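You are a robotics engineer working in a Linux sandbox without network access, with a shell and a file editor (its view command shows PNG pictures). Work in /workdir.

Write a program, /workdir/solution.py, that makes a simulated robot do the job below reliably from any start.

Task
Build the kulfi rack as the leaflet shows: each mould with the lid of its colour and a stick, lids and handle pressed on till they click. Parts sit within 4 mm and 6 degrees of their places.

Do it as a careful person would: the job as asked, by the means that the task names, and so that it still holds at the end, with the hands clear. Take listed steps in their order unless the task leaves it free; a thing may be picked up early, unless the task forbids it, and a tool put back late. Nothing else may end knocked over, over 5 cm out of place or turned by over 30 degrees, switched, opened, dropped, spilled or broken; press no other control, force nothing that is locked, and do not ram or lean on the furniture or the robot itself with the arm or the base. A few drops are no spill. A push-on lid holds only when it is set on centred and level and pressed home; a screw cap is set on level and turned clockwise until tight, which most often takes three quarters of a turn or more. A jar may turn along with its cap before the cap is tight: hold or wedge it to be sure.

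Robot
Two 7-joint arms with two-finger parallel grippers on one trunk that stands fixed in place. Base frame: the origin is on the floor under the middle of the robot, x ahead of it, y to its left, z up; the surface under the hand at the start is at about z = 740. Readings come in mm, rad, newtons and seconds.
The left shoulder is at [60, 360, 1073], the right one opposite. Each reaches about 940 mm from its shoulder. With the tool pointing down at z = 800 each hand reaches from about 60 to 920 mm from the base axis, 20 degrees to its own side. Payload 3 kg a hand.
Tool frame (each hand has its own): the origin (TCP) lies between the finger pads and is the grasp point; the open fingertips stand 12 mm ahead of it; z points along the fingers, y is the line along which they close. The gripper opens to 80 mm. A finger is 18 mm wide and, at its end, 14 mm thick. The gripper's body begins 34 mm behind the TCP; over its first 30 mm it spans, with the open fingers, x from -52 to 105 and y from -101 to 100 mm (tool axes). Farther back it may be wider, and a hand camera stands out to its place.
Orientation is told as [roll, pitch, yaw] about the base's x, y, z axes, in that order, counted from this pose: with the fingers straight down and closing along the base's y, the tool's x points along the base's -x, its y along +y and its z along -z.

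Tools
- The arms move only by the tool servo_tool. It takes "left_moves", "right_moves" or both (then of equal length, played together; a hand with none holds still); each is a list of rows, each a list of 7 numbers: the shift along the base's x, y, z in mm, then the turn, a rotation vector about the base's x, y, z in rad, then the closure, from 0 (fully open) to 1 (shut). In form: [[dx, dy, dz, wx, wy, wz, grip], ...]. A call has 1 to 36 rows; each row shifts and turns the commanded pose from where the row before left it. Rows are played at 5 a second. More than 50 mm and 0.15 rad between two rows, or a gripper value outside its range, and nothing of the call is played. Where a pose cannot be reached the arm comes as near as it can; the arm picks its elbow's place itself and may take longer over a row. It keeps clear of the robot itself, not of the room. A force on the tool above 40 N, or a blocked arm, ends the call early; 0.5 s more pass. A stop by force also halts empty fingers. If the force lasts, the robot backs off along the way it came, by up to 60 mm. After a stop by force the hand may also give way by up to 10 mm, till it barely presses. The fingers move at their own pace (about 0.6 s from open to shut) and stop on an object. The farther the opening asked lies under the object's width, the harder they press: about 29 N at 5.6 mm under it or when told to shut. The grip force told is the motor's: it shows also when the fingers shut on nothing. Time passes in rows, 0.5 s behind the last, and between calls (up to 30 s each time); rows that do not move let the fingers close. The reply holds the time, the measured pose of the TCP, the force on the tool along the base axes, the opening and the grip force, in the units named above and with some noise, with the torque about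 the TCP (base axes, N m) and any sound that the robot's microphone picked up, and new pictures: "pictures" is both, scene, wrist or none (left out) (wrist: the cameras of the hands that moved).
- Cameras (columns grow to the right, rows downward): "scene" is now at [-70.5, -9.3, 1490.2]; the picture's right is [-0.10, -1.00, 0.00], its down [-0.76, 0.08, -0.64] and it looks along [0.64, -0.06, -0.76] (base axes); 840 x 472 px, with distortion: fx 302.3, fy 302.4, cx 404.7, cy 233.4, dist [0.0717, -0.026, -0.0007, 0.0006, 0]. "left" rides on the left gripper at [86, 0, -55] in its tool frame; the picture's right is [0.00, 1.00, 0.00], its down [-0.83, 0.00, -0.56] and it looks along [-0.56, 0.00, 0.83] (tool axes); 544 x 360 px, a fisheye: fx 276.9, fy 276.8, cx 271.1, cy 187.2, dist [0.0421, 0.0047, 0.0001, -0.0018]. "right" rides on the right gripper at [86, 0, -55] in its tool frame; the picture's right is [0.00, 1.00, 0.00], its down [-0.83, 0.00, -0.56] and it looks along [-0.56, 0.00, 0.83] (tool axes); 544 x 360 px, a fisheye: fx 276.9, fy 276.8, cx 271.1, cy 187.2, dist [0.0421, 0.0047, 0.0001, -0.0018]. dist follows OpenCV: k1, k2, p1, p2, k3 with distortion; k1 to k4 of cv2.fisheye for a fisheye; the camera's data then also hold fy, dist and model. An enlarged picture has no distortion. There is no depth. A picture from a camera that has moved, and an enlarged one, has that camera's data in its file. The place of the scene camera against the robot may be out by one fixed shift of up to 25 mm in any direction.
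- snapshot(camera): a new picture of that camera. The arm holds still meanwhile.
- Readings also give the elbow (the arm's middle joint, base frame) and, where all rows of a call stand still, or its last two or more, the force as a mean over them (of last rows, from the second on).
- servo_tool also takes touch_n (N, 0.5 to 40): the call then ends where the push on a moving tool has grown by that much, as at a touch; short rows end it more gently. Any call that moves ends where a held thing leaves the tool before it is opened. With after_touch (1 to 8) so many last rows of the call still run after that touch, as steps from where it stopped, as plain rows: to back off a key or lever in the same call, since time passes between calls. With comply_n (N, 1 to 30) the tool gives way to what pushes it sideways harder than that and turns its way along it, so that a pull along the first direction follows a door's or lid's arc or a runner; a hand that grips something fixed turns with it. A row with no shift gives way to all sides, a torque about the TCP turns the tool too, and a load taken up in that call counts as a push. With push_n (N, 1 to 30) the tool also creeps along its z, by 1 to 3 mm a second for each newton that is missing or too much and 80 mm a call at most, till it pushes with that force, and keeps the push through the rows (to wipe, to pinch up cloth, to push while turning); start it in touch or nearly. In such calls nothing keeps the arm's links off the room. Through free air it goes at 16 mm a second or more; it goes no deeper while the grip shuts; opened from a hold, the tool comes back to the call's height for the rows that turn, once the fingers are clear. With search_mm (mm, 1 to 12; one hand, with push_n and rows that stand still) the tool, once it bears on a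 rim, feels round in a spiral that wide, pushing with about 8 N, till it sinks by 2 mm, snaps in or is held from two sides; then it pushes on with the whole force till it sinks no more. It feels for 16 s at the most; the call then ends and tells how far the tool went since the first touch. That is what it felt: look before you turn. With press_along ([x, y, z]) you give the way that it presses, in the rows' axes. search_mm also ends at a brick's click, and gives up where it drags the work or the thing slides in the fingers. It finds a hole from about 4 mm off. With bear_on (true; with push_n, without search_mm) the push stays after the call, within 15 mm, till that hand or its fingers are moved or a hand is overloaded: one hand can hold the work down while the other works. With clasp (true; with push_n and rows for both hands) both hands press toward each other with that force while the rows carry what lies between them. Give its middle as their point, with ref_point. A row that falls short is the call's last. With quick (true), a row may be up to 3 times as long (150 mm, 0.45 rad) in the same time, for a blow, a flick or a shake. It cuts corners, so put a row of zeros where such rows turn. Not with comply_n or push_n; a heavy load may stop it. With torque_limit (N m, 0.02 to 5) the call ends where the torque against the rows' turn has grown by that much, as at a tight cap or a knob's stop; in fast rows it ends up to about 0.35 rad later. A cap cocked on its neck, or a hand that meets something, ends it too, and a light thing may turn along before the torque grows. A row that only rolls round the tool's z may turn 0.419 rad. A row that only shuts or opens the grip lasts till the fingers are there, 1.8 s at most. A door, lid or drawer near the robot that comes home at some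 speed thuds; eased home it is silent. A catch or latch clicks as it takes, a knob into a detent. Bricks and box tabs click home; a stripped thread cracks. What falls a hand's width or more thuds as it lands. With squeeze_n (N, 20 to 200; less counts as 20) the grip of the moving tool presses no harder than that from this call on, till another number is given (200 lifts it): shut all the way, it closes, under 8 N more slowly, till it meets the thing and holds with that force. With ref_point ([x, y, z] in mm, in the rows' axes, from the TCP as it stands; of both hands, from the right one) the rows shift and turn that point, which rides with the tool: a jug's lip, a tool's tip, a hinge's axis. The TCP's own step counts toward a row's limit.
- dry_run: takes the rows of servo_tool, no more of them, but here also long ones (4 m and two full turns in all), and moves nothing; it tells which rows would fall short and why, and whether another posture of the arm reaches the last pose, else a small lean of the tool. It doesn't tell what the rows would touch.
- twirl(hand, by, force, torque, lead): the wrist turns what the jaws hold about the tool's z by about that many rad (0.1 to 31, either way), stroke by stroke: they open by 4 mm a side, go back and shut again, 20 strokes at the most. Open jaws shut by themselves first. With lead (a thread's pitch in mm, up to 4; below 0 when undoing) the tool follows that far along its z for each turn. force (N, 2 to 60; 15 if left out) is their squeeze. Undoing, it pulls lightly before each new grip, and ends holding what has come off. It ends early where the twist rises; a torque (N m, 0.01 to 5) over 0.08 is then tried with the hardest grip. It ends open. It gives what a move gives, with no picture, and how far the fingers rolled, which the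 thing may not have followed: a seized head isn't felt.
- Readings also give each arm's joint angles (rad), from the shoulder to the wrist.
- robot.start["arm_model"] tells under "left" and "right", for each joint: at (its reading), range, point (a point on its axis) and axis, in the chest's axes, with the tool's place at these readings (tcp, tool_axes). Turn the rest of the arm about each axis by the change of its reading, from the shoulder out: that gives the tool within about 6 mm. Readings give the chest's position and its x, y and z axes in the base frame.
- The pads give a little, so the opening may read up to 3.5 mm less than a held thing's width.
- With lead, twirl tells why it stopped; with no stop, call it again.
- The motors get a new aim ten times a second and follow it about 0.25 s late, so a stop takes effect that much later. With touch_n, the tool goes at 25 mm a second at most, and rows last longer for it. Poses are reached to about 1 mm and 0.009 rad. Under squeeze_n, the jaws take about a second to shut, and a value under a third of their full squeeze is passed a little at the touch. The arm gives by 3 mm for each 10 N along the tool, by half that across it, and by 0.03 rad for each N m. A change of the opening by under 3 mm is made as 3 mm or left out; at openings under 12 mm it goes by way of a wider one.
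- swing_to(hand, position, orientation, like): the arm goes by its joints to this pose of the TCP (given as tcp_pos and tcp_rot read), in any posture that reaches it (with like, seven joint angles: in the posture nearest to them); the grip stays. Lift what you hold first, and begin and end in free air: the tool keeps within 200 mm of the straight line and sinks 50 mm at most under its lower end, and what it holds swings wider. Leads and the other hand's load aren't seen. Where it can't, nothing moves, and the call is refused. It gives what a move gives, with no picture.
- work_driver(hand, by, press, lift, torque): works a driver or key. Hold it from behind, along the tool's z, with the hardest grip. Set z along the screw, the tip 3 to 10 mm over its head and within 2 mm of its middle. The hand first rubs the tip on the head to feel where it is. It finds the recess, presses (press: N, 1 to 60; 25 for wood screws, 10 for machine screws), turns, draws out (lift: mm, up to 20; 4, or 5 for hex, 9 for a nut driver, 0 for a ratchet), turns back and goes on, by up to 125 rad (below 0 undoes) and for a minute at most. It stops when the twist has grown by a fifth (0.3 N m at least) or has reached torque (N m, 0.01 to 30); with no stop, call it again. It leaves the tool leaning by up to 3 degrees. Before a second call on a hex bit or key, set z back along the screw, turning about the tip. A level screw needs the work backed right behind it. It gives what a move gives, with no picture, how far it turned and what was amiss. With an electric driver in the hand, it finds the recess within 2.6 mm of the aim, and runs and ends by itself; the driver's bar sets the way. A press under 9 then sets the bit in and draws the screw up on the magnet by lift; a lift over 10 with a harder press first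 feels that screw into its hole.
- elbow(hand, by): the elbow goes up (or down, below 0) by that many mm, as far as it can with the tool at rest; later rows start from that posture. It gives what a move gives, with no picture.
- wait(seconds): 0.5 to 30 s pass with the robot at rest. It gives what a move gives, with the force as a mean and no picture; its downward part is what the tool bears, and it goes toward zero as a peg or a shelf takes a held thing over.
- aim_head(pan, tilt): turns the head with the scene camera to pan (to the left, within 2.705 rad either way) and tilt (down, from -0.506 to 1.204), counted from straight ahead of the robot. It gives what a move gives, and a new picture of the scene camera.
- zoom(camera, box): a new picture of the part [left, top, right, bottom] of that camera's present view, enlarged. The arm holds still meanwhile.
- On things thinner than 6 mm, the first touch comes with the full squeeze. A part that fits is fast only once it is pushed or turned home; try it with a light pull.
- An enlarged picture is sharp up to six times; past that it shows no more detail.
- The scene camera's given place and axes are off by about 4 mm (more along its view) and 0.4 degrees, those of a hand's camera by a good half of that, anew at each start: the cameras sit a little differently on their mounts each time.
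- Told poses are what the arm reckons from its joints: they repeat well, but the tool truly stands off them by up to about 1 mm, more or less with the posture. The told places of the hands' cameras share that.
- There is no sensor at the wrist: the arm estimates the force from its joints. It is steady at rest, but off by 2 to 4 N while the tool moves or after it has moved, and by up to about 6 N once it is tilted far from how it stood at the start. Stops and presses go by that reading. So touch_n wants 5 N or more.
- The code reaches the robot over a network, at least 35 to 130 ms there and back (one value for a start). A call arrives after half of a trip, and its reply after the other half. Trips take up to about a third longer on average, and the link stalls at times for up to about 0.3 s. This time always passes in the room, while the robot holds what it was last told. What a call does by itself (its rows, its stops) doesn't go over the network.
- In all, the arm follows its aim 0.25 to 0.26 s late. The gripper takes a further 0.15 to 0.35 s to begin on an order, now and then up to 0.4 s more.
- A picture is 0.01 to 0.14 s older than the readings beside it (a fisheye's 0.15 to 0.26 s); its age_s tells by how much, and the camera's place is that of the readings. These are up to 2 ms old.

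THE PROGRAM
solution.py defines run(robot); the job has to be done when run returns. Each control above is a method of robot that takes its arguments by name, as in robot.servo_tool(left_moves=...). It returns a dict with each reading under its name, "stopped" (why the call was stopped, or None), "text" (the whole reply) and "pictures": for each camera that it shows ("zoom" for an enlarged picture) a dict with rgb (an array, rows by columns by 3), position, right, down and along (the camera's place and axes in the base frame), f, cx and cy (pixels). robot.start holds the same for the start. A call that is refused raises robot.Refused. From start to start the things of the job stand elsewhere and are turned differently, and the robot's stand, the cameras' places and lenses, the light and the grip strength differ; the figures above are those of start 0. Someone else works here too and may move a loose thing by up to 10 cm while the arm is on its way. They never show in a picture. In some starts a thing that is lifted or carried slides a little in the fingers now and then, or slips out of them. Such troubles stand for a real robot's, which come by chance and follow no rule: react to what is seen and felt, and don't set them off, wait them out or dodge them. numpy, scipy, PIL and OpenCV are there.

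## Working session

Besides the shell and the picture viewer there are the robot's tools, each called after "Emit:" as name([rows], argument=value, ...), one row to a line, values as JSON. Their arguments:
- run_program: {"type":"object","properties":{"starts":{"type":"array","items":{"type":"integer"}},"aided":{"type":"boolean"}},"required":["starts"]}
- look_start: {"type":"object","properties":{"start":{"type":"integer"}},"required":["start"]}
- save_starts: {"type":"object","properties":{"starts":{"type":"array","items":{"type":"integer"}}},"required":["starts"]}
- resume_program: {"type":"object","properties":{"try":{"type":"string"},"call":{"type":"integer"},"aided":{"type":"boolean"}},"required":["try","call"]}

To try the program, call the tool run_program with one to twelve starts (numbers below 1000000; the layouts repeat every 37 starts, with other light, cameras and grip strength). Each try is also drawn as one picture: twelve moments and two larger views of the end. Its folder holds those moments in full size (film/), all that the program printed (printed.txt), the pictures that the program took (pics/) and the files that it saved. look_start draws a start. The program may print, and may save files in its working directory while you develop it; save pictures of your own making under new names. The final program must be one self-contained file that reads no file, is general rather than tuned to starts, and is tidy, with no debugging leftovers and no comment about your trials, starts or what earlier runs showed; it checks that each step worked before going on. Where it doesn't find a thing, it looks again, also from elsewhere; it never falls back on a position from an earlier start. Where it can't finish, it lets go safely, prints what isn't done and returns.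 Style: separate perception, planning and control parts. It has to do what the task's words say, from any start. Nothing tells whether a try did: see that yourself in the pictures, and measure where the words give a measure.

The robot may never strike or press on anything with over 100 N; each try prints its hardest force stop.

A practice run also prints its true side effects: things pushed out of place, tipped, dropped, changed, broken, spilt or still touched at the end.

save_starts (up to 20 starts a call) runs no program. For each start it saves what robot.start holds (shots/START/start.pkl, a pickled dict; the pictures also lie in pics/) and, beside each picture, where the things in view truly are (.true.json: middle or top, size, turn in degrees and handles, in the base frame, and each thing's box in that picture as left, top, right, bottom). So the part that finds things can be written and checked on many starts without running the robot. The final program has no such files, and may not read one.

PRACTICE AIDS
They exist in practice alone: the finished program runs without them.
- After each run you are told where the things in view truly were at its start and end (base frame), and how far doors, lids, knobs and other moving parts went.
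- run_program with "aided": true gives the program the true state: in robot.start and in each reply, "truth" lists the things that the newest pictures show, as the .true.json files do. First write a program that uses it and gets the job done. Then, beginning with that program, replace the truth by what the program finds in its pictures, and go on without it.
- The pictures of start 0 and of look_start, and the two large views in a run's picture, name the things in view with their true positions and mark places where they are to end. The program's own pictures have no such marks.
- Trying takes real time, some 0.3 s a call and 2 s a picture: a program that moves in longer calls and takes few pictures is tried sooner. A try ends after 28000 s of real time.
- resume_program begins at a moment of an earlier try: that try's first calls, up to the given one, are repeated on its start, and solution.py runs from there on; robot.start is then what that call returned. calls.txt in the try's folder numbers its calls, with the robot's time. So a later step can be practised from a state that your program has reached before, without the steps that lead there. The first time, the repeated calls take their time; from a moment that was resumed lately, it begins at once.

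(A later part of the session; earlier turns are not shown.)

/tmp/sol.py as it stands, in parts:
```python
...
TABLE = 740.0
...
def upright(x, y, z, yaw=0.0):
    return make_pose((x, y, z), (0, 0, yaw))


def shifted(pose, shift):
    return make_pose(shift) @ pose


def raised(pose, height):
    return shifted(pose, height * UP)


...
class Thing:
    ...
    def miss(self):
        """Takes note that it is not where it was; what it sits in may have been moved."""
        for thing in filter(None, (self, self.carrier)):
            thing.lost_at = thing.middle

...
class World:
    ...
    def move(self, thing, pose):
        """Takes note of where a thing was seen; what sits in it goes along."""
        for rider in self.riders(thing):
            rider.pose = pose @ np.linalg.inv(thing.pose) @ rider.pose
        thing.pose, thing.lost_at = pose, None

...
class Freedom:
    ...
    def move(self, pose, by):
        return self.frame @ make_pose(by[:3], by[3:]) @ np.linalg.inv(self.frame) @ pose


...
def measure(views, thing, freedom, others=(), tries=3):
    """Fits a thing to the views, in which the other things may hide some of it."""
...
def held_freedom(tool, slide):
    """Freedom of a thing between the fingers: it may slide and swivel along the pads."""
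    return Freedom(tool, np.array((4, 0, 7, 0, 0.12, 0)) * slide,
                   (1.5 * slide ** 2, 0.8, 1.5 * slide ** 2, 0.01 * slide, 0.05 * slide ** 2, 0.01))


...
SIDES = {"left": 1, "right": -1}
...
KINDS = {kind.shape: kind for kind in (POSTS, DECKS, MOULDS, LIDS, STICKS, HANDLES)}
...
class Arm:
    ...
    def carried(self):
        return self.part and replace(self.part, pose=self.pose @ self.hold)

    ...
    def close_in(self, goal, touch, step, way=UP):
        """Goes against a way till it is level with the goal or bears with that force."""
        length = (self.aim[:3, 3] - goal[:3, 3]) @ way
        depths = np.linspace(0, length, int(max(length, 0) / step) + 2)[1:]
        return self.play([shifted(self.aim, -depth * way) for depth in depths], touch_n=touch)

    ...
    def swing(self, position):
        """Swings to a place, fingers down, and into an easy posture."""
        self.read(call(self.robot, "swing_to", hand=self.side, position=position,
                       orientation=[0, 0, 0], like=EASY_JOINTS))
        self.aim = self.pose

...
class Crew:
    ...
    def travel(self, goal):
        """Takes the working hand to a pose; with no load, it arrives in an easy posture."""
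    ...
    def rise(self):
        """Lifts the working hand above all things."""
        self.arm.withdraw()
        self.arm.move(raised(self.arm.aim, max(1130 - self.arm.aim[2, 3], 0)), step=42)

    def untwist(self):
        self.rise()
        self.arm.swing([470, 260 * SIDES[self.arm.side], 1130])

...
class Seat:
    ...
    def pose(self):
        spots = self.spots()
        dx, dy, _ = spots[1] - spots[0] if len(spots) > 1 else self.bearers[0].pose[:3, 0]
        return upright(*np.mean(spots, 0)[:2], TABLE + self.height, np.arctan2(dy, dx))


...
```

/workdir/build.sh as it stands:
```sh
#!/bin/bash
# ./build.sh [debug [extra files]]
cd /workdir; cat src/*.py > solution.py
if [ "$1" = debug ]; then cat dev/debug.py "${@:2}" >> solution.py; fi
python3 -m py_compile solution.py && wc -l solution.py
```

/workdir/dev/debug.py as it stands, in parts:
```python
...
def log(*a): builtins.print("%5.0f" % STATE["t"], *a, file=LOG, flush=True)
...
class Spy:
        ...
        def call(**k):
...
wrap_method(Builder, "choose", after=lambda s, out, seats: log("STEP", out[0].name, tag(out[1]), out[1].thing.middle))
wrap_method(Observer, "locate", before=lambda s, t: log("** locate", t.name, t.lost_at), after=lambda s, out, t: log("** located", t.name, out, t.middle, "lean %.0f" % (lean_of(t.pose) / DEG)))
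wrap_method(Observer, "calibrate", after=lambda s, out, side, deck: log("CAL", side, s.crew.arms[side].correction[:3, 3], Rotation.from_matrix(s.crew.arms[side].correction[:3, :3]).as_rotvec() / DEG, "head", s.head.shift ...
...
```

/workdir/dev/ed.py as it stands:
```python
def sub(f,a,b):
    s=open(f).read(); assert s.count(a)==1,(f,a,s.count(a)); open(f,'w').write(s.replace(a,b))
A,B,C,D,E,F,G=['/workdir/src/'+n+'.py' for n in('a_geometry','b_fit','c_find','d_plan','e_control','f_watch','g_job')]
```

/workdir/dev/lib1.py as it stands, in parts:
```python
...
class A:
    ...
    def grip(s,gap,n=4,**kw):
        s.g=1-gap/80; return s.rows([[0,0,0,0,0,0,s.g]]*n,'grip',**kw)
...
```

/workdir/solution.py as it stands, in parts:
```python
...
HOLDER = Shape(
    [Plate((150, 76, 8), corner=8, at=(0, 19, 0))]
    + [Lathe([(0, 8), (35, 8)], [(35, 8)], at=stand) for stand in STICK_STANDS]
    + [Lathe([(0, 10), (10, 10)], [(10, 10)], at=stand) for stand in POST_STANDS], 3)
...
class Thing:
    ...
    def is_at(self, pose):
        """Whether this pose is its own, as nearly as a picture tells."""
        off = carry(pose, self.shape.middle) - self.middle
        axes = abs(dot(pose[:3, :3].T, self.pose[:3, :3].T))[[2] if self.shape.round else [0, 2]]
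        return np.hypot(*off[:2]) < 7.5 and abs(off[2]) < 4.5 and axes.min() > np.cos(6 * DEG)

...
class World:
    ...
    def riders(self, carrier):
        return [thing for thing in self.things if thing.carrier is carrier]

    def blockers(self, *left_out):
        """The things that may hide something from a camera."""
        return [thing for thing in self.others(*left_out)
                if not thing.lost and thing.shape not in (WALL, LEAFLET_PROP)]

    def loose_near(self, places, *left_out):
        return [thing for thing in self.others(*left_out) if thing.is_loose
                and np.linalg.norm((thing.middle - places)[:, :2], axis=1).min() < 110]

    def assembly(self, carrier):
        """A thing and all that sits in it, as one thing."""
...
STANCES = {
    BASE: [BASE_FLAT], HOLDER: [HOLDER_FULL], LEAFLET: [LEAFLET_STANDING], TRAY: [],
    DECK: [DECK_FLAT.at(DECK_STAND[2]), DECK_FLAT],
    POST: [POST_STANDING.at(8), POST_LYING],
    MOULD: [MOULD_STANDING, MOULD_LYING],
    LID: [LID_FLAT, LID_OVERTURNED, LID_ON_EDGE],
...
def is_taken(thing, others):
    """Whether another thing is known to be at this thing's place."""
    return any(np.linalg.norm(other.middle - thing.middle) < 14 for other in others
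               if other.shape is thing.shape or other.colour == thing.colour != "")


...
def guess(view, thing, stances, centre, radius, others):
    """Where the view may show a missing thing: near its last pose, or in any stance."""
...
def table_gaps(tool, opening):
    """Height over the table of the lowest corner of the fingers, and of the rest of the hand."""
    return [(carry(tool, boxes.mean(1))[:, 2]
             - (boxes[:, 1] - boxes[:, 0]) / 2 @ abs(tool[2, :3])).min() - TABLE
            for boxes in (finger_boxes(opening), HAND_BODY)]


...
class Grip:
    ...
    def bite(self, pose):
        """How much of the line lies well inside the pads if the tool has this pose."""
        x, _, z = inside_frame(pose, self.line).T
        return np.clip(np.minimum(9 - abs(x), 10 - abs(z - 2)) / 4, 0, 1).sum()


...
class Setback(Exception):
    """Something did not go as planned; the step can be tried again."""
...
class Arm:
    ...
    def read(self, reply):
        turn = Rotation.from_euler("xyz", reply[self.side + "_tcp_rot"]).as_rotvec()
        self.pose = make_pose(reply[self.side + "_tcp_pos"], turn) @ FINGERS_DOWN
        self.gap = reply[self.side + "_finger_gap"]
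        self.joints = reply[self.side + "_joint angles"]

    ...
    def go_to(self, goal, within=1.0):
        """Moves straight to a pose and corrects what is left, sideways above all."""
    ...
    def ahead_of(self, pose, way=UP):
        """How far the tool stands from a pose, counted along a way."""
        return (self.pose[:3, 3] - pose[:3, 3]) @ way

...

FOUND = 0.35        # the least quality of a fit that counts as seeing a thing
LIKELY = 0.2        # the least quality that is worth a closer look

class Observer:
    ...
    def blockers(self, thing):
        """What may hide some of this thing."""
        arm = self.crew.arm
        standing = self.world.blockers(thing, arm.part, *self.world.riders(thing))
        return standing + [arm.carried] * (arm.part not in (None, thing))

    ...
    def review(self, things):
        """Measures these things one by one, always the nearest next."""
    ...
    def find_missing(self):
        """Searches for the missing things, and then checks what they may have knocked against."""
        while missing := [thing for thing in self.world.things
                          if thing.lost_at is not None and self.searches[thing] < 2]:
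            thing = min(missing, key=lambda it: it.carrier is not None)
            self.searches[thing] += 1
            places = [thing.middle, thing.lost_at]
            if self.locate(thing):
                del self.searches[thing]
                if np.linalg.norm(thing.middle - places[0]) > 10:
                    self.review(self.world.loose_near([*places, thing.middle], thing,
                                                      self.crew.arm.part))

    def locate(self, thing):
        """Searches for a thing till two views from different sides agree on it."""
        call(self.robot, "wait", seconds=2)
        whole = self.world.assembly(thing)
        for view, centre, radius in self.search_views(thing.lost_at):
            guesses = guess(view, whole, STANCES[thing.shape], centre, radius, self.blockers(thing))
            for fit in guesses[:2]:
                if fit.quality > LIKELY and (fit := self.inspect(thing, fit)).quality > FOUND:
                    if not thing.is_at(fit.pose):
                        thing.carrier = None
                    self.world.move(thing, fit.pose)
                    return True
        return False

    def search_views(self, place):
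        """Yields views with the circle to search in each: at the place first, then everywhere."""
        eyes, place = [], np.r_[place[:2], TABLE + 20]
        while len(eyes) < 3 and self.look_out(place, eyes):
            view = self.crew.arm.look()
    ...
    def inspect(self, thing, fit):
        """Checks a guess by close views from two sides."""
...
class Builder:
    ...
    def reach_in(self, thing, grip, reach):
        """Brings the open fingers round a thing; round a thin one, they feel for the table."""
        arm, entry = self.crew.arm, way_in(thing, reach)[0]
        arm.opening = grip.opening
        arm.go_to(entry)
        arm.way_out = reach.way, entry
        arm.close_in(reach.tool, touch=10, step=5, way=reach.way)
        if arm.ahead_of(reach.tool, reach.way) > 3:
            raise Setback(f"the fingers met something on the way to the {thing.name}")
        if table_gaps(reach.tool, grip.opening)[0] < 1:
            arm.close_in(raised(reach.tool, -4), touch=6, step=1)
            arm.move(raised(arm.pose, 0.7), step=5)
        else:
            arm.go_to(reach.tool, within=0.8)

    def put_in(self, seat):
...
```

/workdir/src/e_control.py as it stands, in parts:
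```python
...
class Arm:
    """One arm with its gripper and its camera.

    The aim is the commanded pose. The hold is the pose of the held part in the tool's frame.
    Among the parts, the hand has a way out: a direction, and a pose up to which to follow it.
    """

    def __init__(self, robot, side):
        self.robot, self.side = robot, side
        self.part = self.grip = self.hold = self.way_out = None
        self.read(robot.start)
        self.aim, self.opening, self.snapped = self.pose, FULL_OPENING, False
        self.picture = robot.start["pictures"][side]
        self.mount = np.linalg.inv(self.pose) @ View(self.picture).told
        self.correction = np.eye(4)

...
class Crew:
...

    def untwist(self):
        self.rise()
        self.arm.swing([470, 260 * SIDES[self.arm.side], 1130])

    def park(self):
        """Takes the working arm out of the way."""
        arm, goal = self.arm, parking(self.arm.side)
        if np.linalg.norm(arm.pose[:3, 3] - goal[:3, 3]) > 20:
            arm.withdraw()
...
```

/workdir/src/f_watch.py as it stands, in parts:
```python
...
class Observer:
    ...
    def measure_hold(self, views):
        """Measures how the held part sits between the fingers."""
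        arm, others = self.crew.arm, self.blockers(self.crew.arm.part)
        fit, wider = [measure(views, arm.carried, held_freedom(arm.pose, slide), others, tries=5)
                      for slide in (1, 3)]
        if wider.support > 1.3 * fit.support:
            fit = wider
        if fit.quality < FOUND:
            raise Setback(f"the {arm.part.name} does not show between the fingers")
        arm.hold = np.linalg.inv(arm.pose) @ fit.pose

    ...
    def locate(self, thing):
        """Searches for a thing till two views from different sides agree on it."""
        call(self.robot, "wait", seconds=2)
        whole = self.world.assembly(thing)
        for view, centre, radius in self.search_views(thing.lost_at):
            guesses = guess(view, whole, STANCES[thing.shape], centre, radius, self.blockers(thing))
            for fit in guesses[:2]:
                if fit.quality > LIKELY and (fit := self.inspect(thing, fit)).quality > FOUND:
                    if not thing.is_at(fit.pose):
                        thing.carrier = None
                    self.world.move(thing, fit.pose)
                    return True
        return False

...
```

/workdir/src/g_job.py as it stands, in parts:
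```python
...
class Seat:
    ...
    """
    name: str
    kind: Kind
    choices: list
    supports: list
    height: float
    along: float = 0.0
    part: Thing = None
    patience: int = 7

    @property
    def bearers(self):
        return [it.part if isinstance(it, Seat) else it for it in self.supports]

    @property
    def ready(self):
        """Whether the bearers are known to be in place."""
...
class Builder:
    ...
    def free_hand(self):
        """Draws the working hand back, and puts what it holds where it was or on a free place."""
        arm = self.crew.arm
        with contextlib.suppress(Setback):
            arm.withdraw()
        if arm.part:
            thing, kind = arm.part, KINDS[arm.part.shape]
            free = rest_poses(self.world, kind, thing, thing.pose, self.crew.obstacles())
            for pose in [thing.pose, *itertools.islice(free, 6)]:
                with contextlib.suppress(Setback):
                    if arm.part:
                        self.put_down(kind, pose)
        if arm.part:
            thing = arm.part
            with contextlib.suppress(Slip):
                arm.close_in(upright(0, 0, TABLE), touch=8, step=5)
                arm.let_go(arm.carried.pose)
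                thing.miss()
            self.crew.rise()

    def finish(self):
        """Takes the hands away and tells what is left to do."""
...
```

View /tmp/m.png

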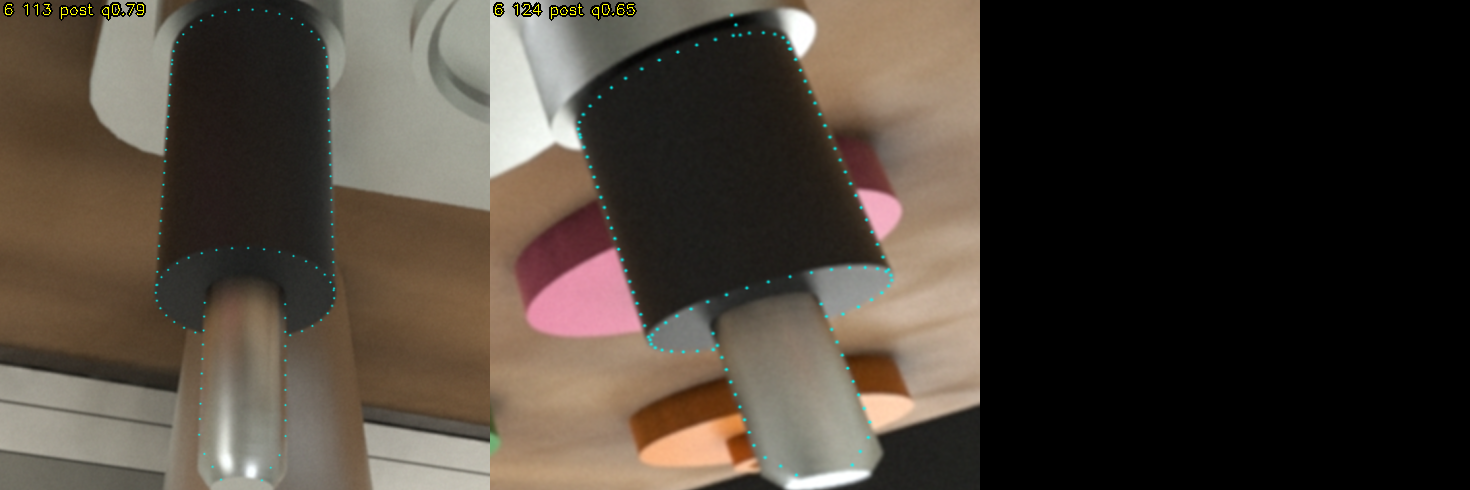

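```bash
cd /workdir/dev && python3 fits.py 023_start6 115 118 122 2>&1 | tail -2
```

```text
(no output)
```

View /tmp/m.png

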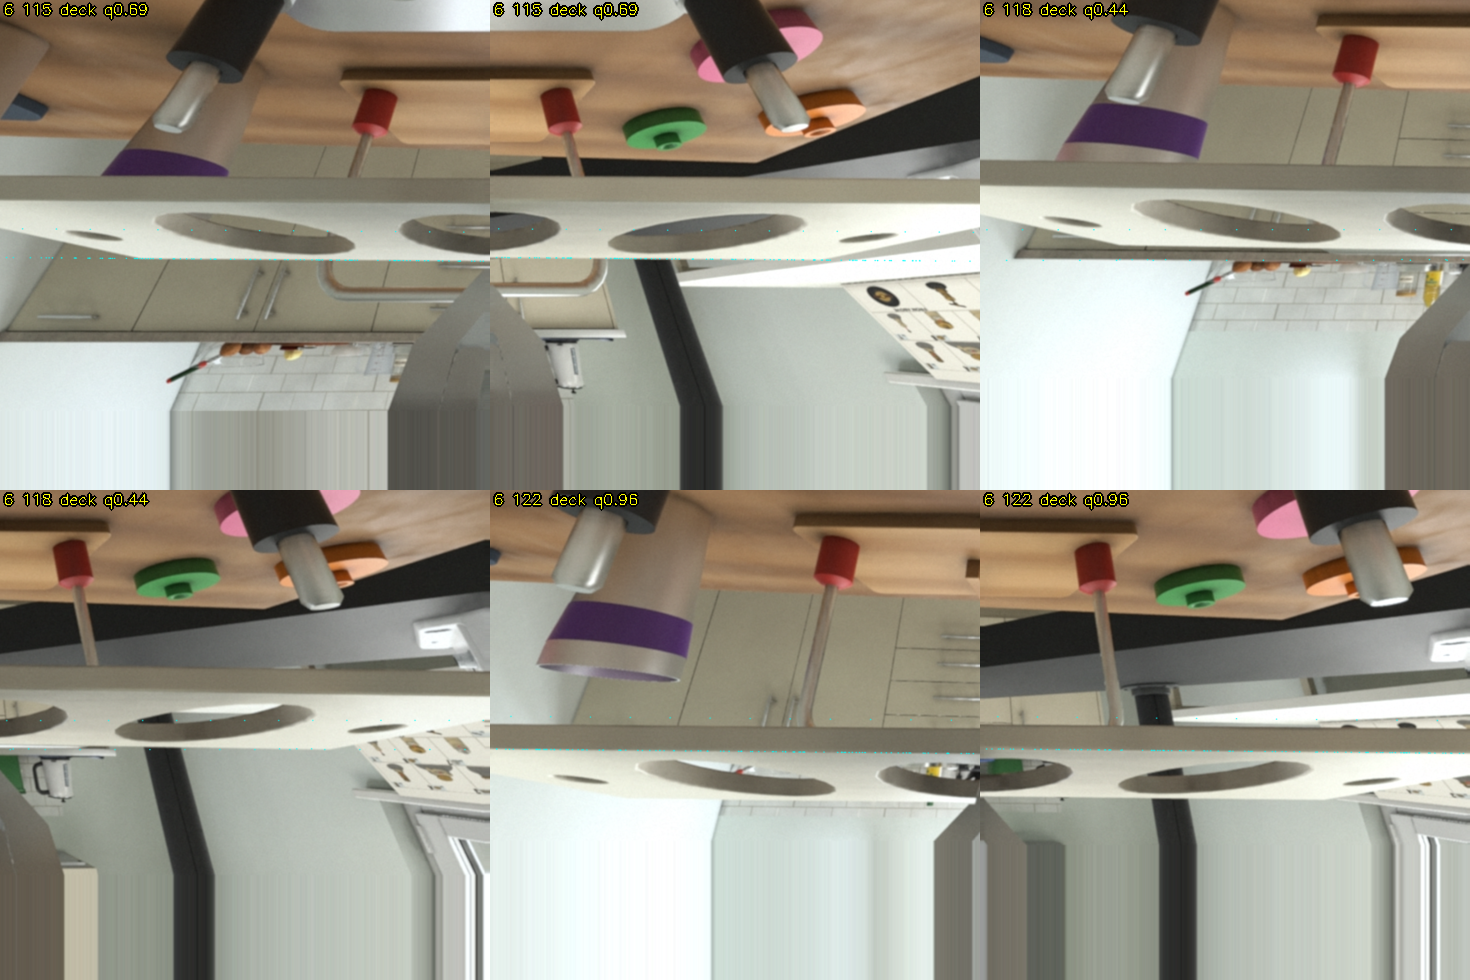

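```bash
cd /workdir/dev && python3 - <<'E'
from ed import *
# hold at grasp time and the pose where it was taken
sub(E,"""    The aim is the commanded pose. The hold is the pose of the held part in the tool's frame.
    Among the parts, the hand has a way out: a direction, and a pose up to which to follow it.
""","""    The aim is the commanded pose. The hold is the pose of the held part in the tool's frame; the
    first hold is what it was as the part was taken. Among the parts, the hand has a way out: a
    direction, and a pose up to which to follow it.
""")
sub(E,"""self.part = self.grip = self.hold = self.way_out = None""","""self.part = self.grip = self.hold = self.first_hold = self.way_out = None""")
sub(E,"""        thing.carrier = None

    def let_go""","""        self.first_hold, thing.carrier = self.hold, None

    def let_go""")
sub(F,"""        fit, wider = [measure(views, arm.carried, held_freedom(arm.pose, slide), others, tries=5)
                      for slide in (1, 3)]
        if wider.support > 1.3 * fit.support:""","""        fit, wider = [measure(views, replace(arm.part, pose=arm.pose @ hold),
                              held_freedom(arm.pose, slide), others, tries=5)
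                      for hold, slide in ((arm.hold, 1), (arm.first_hold, 3))]
        if wider.support > 1.45 * fit.support:""")
# untwist in the free air over the table
sub(E,"""    def untwist(self):
        self.rise()
        self.arm.swing([470, 260 * SIDES[self.arm.side], 1130])
""","""    def untwist(self):
        \"\"\"Swings the working arm into an easy posture, in the free air before the robot.\"\"\"
        arm, place = self.arm, [450, 220 * SIDES[self.arm.side], 1140]
        self.rise()
        arm.move(shifted(arm.aim, place - arm.aim[:3, 3]), step=42)
        with contextlib.suppress(Setback):
            arm.swing(place)
""")
sub(G,"patience: int = 7","patience: int = 10")
# last resort: back to where it was taken
sub(G,"""        if arm.part:
            thing = arm.part
            with contextlib.suppress(Slip):
                arm.close_in(upright(0, 0, TABLE), touch=8, step=5)
                arm.let_go(arm.carried.pose)
                thing.miss()
            self.crew.rise()
""","""        if arm.part:
            self.put_back()

    def put_back(self):
        \"\"\"Lowers the held part where it was taken, by touch alone.\"\"\"
        arm, thing = self.crew.arm, self.crew.arm.part
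        with contextlib.suppress(Setback):
            taken_at = thing.pose @ np.linalg.inv(arm.first_hold)
            self.crew.travel(raised(taken_at, KINDS[thing.shape].hover))
        if arm.part:
            with contextlib.suppress(Slip):
                arm.close_in(upright(0, 0, TABLE), touch=8, step=5)
                arm.let_go(arm.carried.pose)
                thing.miss()
        self.crew.rise()
""")
E
cd /workdir; sed -n '/def locate/,/^    def search_views/p' src/f_watch.py; grep -h -B1 -A3 "located" runs/023*/log.txt | grep -E "confirm|located" | cut -c1-150 | head -60
```

```text
    def locate(self, thing):
        """Searches for a thing till two views from different sides agree on it."""
        call(self.robot, "wait", seconds=2)
        whole = self.world.assembly(thing)
        for view, centre, radius in self.search_views(thing.lost_at):
            guesses = guess(view, whole, STANCES[thing.shape], centre, radius, self.blockers(thing))
            for fit in guesses[:2]:
                if fit.quality > LIKELY and (fit := self.inspect(thing, fit)).quality > FOUND:
                    if not thing.is_at(fit.pose):
                        thing.carrier = None
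                    self.world.move(thing, fit.pose)
                    return True
        return False

    def search_views(self, place):
  415  fit120 confirm deck q0.86 d [-1.7  1.9 10.6] lean 25.3 dyaw 0.3 ERR [ 0.5  0.1 -0.3] tilt 25
  415 ** located deck True [590.9 185.8 755.5] lean 25
  446  fit136 confirm deck q0.86 d [-0.1  0.   0.1] lean 25.2 dyaw 0.0 ERR [ 0.9 -0.1  0.1] tilt 25
  446 ** located deck True [591.3 185.5 755.9] lean 25
  476  fit151 confirm deck q0.86 d [-0. -0.  0.] lean 25.2 dyaw 0.0 ERR [-0.1 -0.2 -0.1] tilt 25
  476 ** located deck True [591.4 185.5 755.7] lean 25
  505  fit166 confirm deck q0.82 d [-0.  -0.3 -0.2] lean 25.6 dyaw -0.0 ERR [ 0.   0.7 -0.5] tilt 25
  505 ** located deck True [591.4 185.3 755.4] lean 25
  535  fit181 confirm deck q0.86 d [ 0.1 -0.1 -0.1] lean 25.3 dyaw -0.0 ERR [ 0.   0.6 -0.3] tilt 25
  535 ** located deck True [591.5 185.2 755.5] lean 25
  566  fit196 confirm deck q0.86 d [ 0. -0. -0.] lean 25.2 dyaw -0.0 ERR [ 0.3  0.4 -0.3] tilt 25
  566 ** located deck True [591.7 185.  755.5] lean 25
  356  fit137 confirm pink mould q0.59 d [ 0.6 -0.2 -0.3] lean 0.2 dyaw -0.0 ERR [-0.  -0.2  0.2] tilt 0
  356 ** located pink mould True [956.9 217.8 782.3] lean 0
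  161  fit112 confirm holder q0.64 d [ 0.3  0.3 -0.7] lean 0.3 dyaw 0.1
  161 ** located holder True [ 727.7 -207.6  763.7] lean 0
  313  fit135 confirm deck q0.86 d [-1.5  0.5 10.8] lean 25.1 dyaw 1.0 ERR [-0.3  0.1 -0.3] tilt 25
  313 ** located deck True [338.9 308.1 755.5] lean 25
  353  fit154 confirm deck q0.86 d [ 0.1 -0.1  0.3] lean 25.2 dyaw -0.0 ERR [ 0.4 -0.1  0.1] tilt 25
  353 ** located deck True [339.5 307.9 755.9] lean 25
  392  fit172 confirm deck q0.85 d [0.  0.1 0. ] lean 25.1 dyaw -0.0 ERR [-0.1 -0.2 -0.2] tilt 25
  392 ** located deck True [340.1 307.8 755.6] lean 25
  429  fit188 confirm deck q0.85 d [-0.1  0.  -0.2] lean 25.0 dyaw 0.0 ERR [-0.6  0.  -0.3] tilt 25
  429 ** located deck True [340.5 308.  755.5] lean 25
  467  fit206 confirm deck q0.85 d [ 0.  -0.1  0.1] lean 25.1 dyaw -0.0 ERR [-0.2  0.  -0. ] tilt 25
  467 ** located deck True [341.  308.1 755.8] lean 25
  506  fit224 confirm deck q0.86 d [-0.   0.  -0.1] lean 25.1 dyaw -0.0 ERR [-0.2  0.1 -0.2] tilt 25
  506 ** located deck True [341.  308.1 755.6] lean 25
  544  fit242 confirm deck q0.86 d [-0.   0.  -0.2] lean 25.1 dyaw -0.0 ERR [-0.1  0.1 -0.3] tilt 25
  544 ** located deck True [341.  308.1 755.5] lean 25
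  364  fit141 confirm deck q0.56 d [-0.6 -0.3  6. ] lean 8.2 dyaw 0.7 ERR [-0.2  1.3 -0. ] tilt 167
  364 ** located deck True [564.6 -11.5 750.9] lean 8
  479  fit159 confirm green mould q0.51 d [-0.2  0.2  0.6] lean 84.6 dyaw -0.0 ERR [ 0.2 -0.4  0.1] tilt 85
  479 ** located green mould True [791.3  93.5 757.4] lean 85
  845  fit202 confirm stick q0.84 d [ 0.4  2.5 -3.2] lean 0.0 dyaw -1.6 ERR [ 1.  0. -3.] tilt 0
  845 ** located stick True [ 521. -236.  807.] lean 0
  936  fit223 confirm holder q0.53 d [-0.6  0.  -0.1] lean 0.9 dyaw 0.0
  936 ** located holder True [ 470.2 -264.4  763.8] lean 0
  951  fit230 confirm stick q0.77 d [-0.5  0.   0.4] lean 1.6 dyaw -1.0 ERR [ 0.9  0.3 -1. ] tilt 2
  951 ** located stick True [ 498.9 -264.7  810. ] lean 2
```

```bash
cd /workdir/dev && python3 - <<'E'
from ed import *
sub(G,"""        arm.close_in(reach.tool, touch=10, step=5, way=reach.way)
        if arm.ahead_of(reach.tool, reach.way) > 3:
            raise Setback(f"the fingers met something on the way to the {thing.name}")
        if table_gaps(reach.tool, grip.opening)[0] < 1:
            arm.close_in(raised(reach.tool, -4), touch=6, step=1)
            arm.move(raised(arm.pose, 0.7), step=5)
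        else:
            arm.go_to(reach.tool, within=0.8)
""","""        if arm.close_in(reach.tool, touch=10, step=5, way=reach.way):
            arm.move(shifted(arm.pose, 0.7 * reach.way), step=5)
        elif table_gaps(reach.tool, grip.opening)[0] < 1:
            arm.close_in(raised(reach.tool, -4), touch=6, step=1)
            arm.move(raised(arm.pose, 0.7), step=5)
        else:
            arm.go_to(reach.tool, within=0.8)
        if (arm.ahead_of(reach.tool, reach.way) > 3
                and grip.bite(np.linalg.inv(thing.pose @ reach.spin) @ arm.pose) < 1):
            raise Setback(f"the fingers met something on the way to the {thing.name}")
""")
sub(F,"""FOUND = 0.35        # the least quality of a fit that counts as seeing a thing
""","""SURE = 0.52         # the least quality of a fit that ends a first search
FOUND = 0.35        # the least quality that counts as seeing a thing where it should be
""")
sub(F,"""            self.searches[thing] += 1
            places = [thing.middle, thing.lost_at]
            if self.locate(thing):
                del self.searches[thing]
                if np.linalg.norm(thing.middle - places[0]) > 10:
                    self.review(self.world.loose_near([*places, thing.middle], thing,
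                                                      self.crew.arm.part))

    def locate(self, thing):
        \"\"\"Searches for a thing till two views from different sides agree on it.\"\"\"
        call(self.robot, "wait", seconds=2)
        whole = self.world.assembly(thing)
        for view, centre, radius in self.search_views(thing.lost_at):
            guesses = guess(view, whole, STANCES[thing.shape], centre, radius, self.blockers(thing))
            for fit in guesses[:2]:
                if fit.quality > LIKELY and (fit := self.inspect(thing, fit)).quality > FOUND:
                    if not thing.is_at(fit.pose):
                        thing.carrier = None
                    self.world.move(thing, fit.pose)
                    return True
        return False
""","""            self.searches[thing] += 1
            places, last_try = [thing.middle, thing.lost_at], self.searches[thing] == 2
            if self.locate(thing, FOUND if last_try or thing.shape is HOLDER else SURE):
                del self.searches[thing]
                if np.linalg.norm(thing.middle - places[0]) > 10:
                    self.review(self.world.loose_near([*places, thing.middle], thing,
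                                                      self.crew.arm.part))
            elif last_try:
                for rider in self.world.riders(thing):
                    rider.carrier = None

    def locate(self, thing, enough):
        \"\"\"Searches for a thing till two views from different sides agree on it well enough.\"\"\"
        call(self.robot, "wait", seconds=2)
        whole, others = self.world.assembly(thing), self.blockers(thing)
        for view, centre, radius in self.search_views(thing.lost_at):
            for fit in guess(view, whole, STANCES[thing.shape], centre, radius, others)[:2]:
                if fit.quality > LIKELY:
                    fit = self.inspect(thing, fit)
                if fit.quality > enough and not is_taken(replace(thing, pose=fit.pose), others):
                    if not thing.is_at(fit.pose):
                        thing.carrier = None
                    self.world.move(thing, fit.pose)
                    return True
        return False
""")
s=open('/workdir/dev/debug.py').read()
s=s.replace('before=lambda s, t: log("** locate", t.name, t.lost_at), after=lambda s, out, t: log','before=lambda s, t, e: log("** locate", t.name, t.lost_at), after=lambda s, out, t, e: log')
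open('/workdir/dev/debug.py','w').write(s)
E
cd /workdir; awk 'length>100' src/*.py; ./build.sh debug; python3 -m pyflakes src/../solution.py 2>/dev/null | head
```

```text
2326 solution.py
```

```bash
cd /workdir/dev && python3 - <<'E'
from ed import *
sub(F,"""        whole, others = self.world.assembly(thing), self.blockers(thing)
        for view, centre, radius in self.search_views(thing.lost_at):
""","""        whole = self.world.assembly(thing)
        for view, centre, radius in self.search_views(thing.lost_at):
            others = self.blockers(thing)
""")
E
cd /workdir; ./build.sh debug
```

```text
2327 solution.py
```

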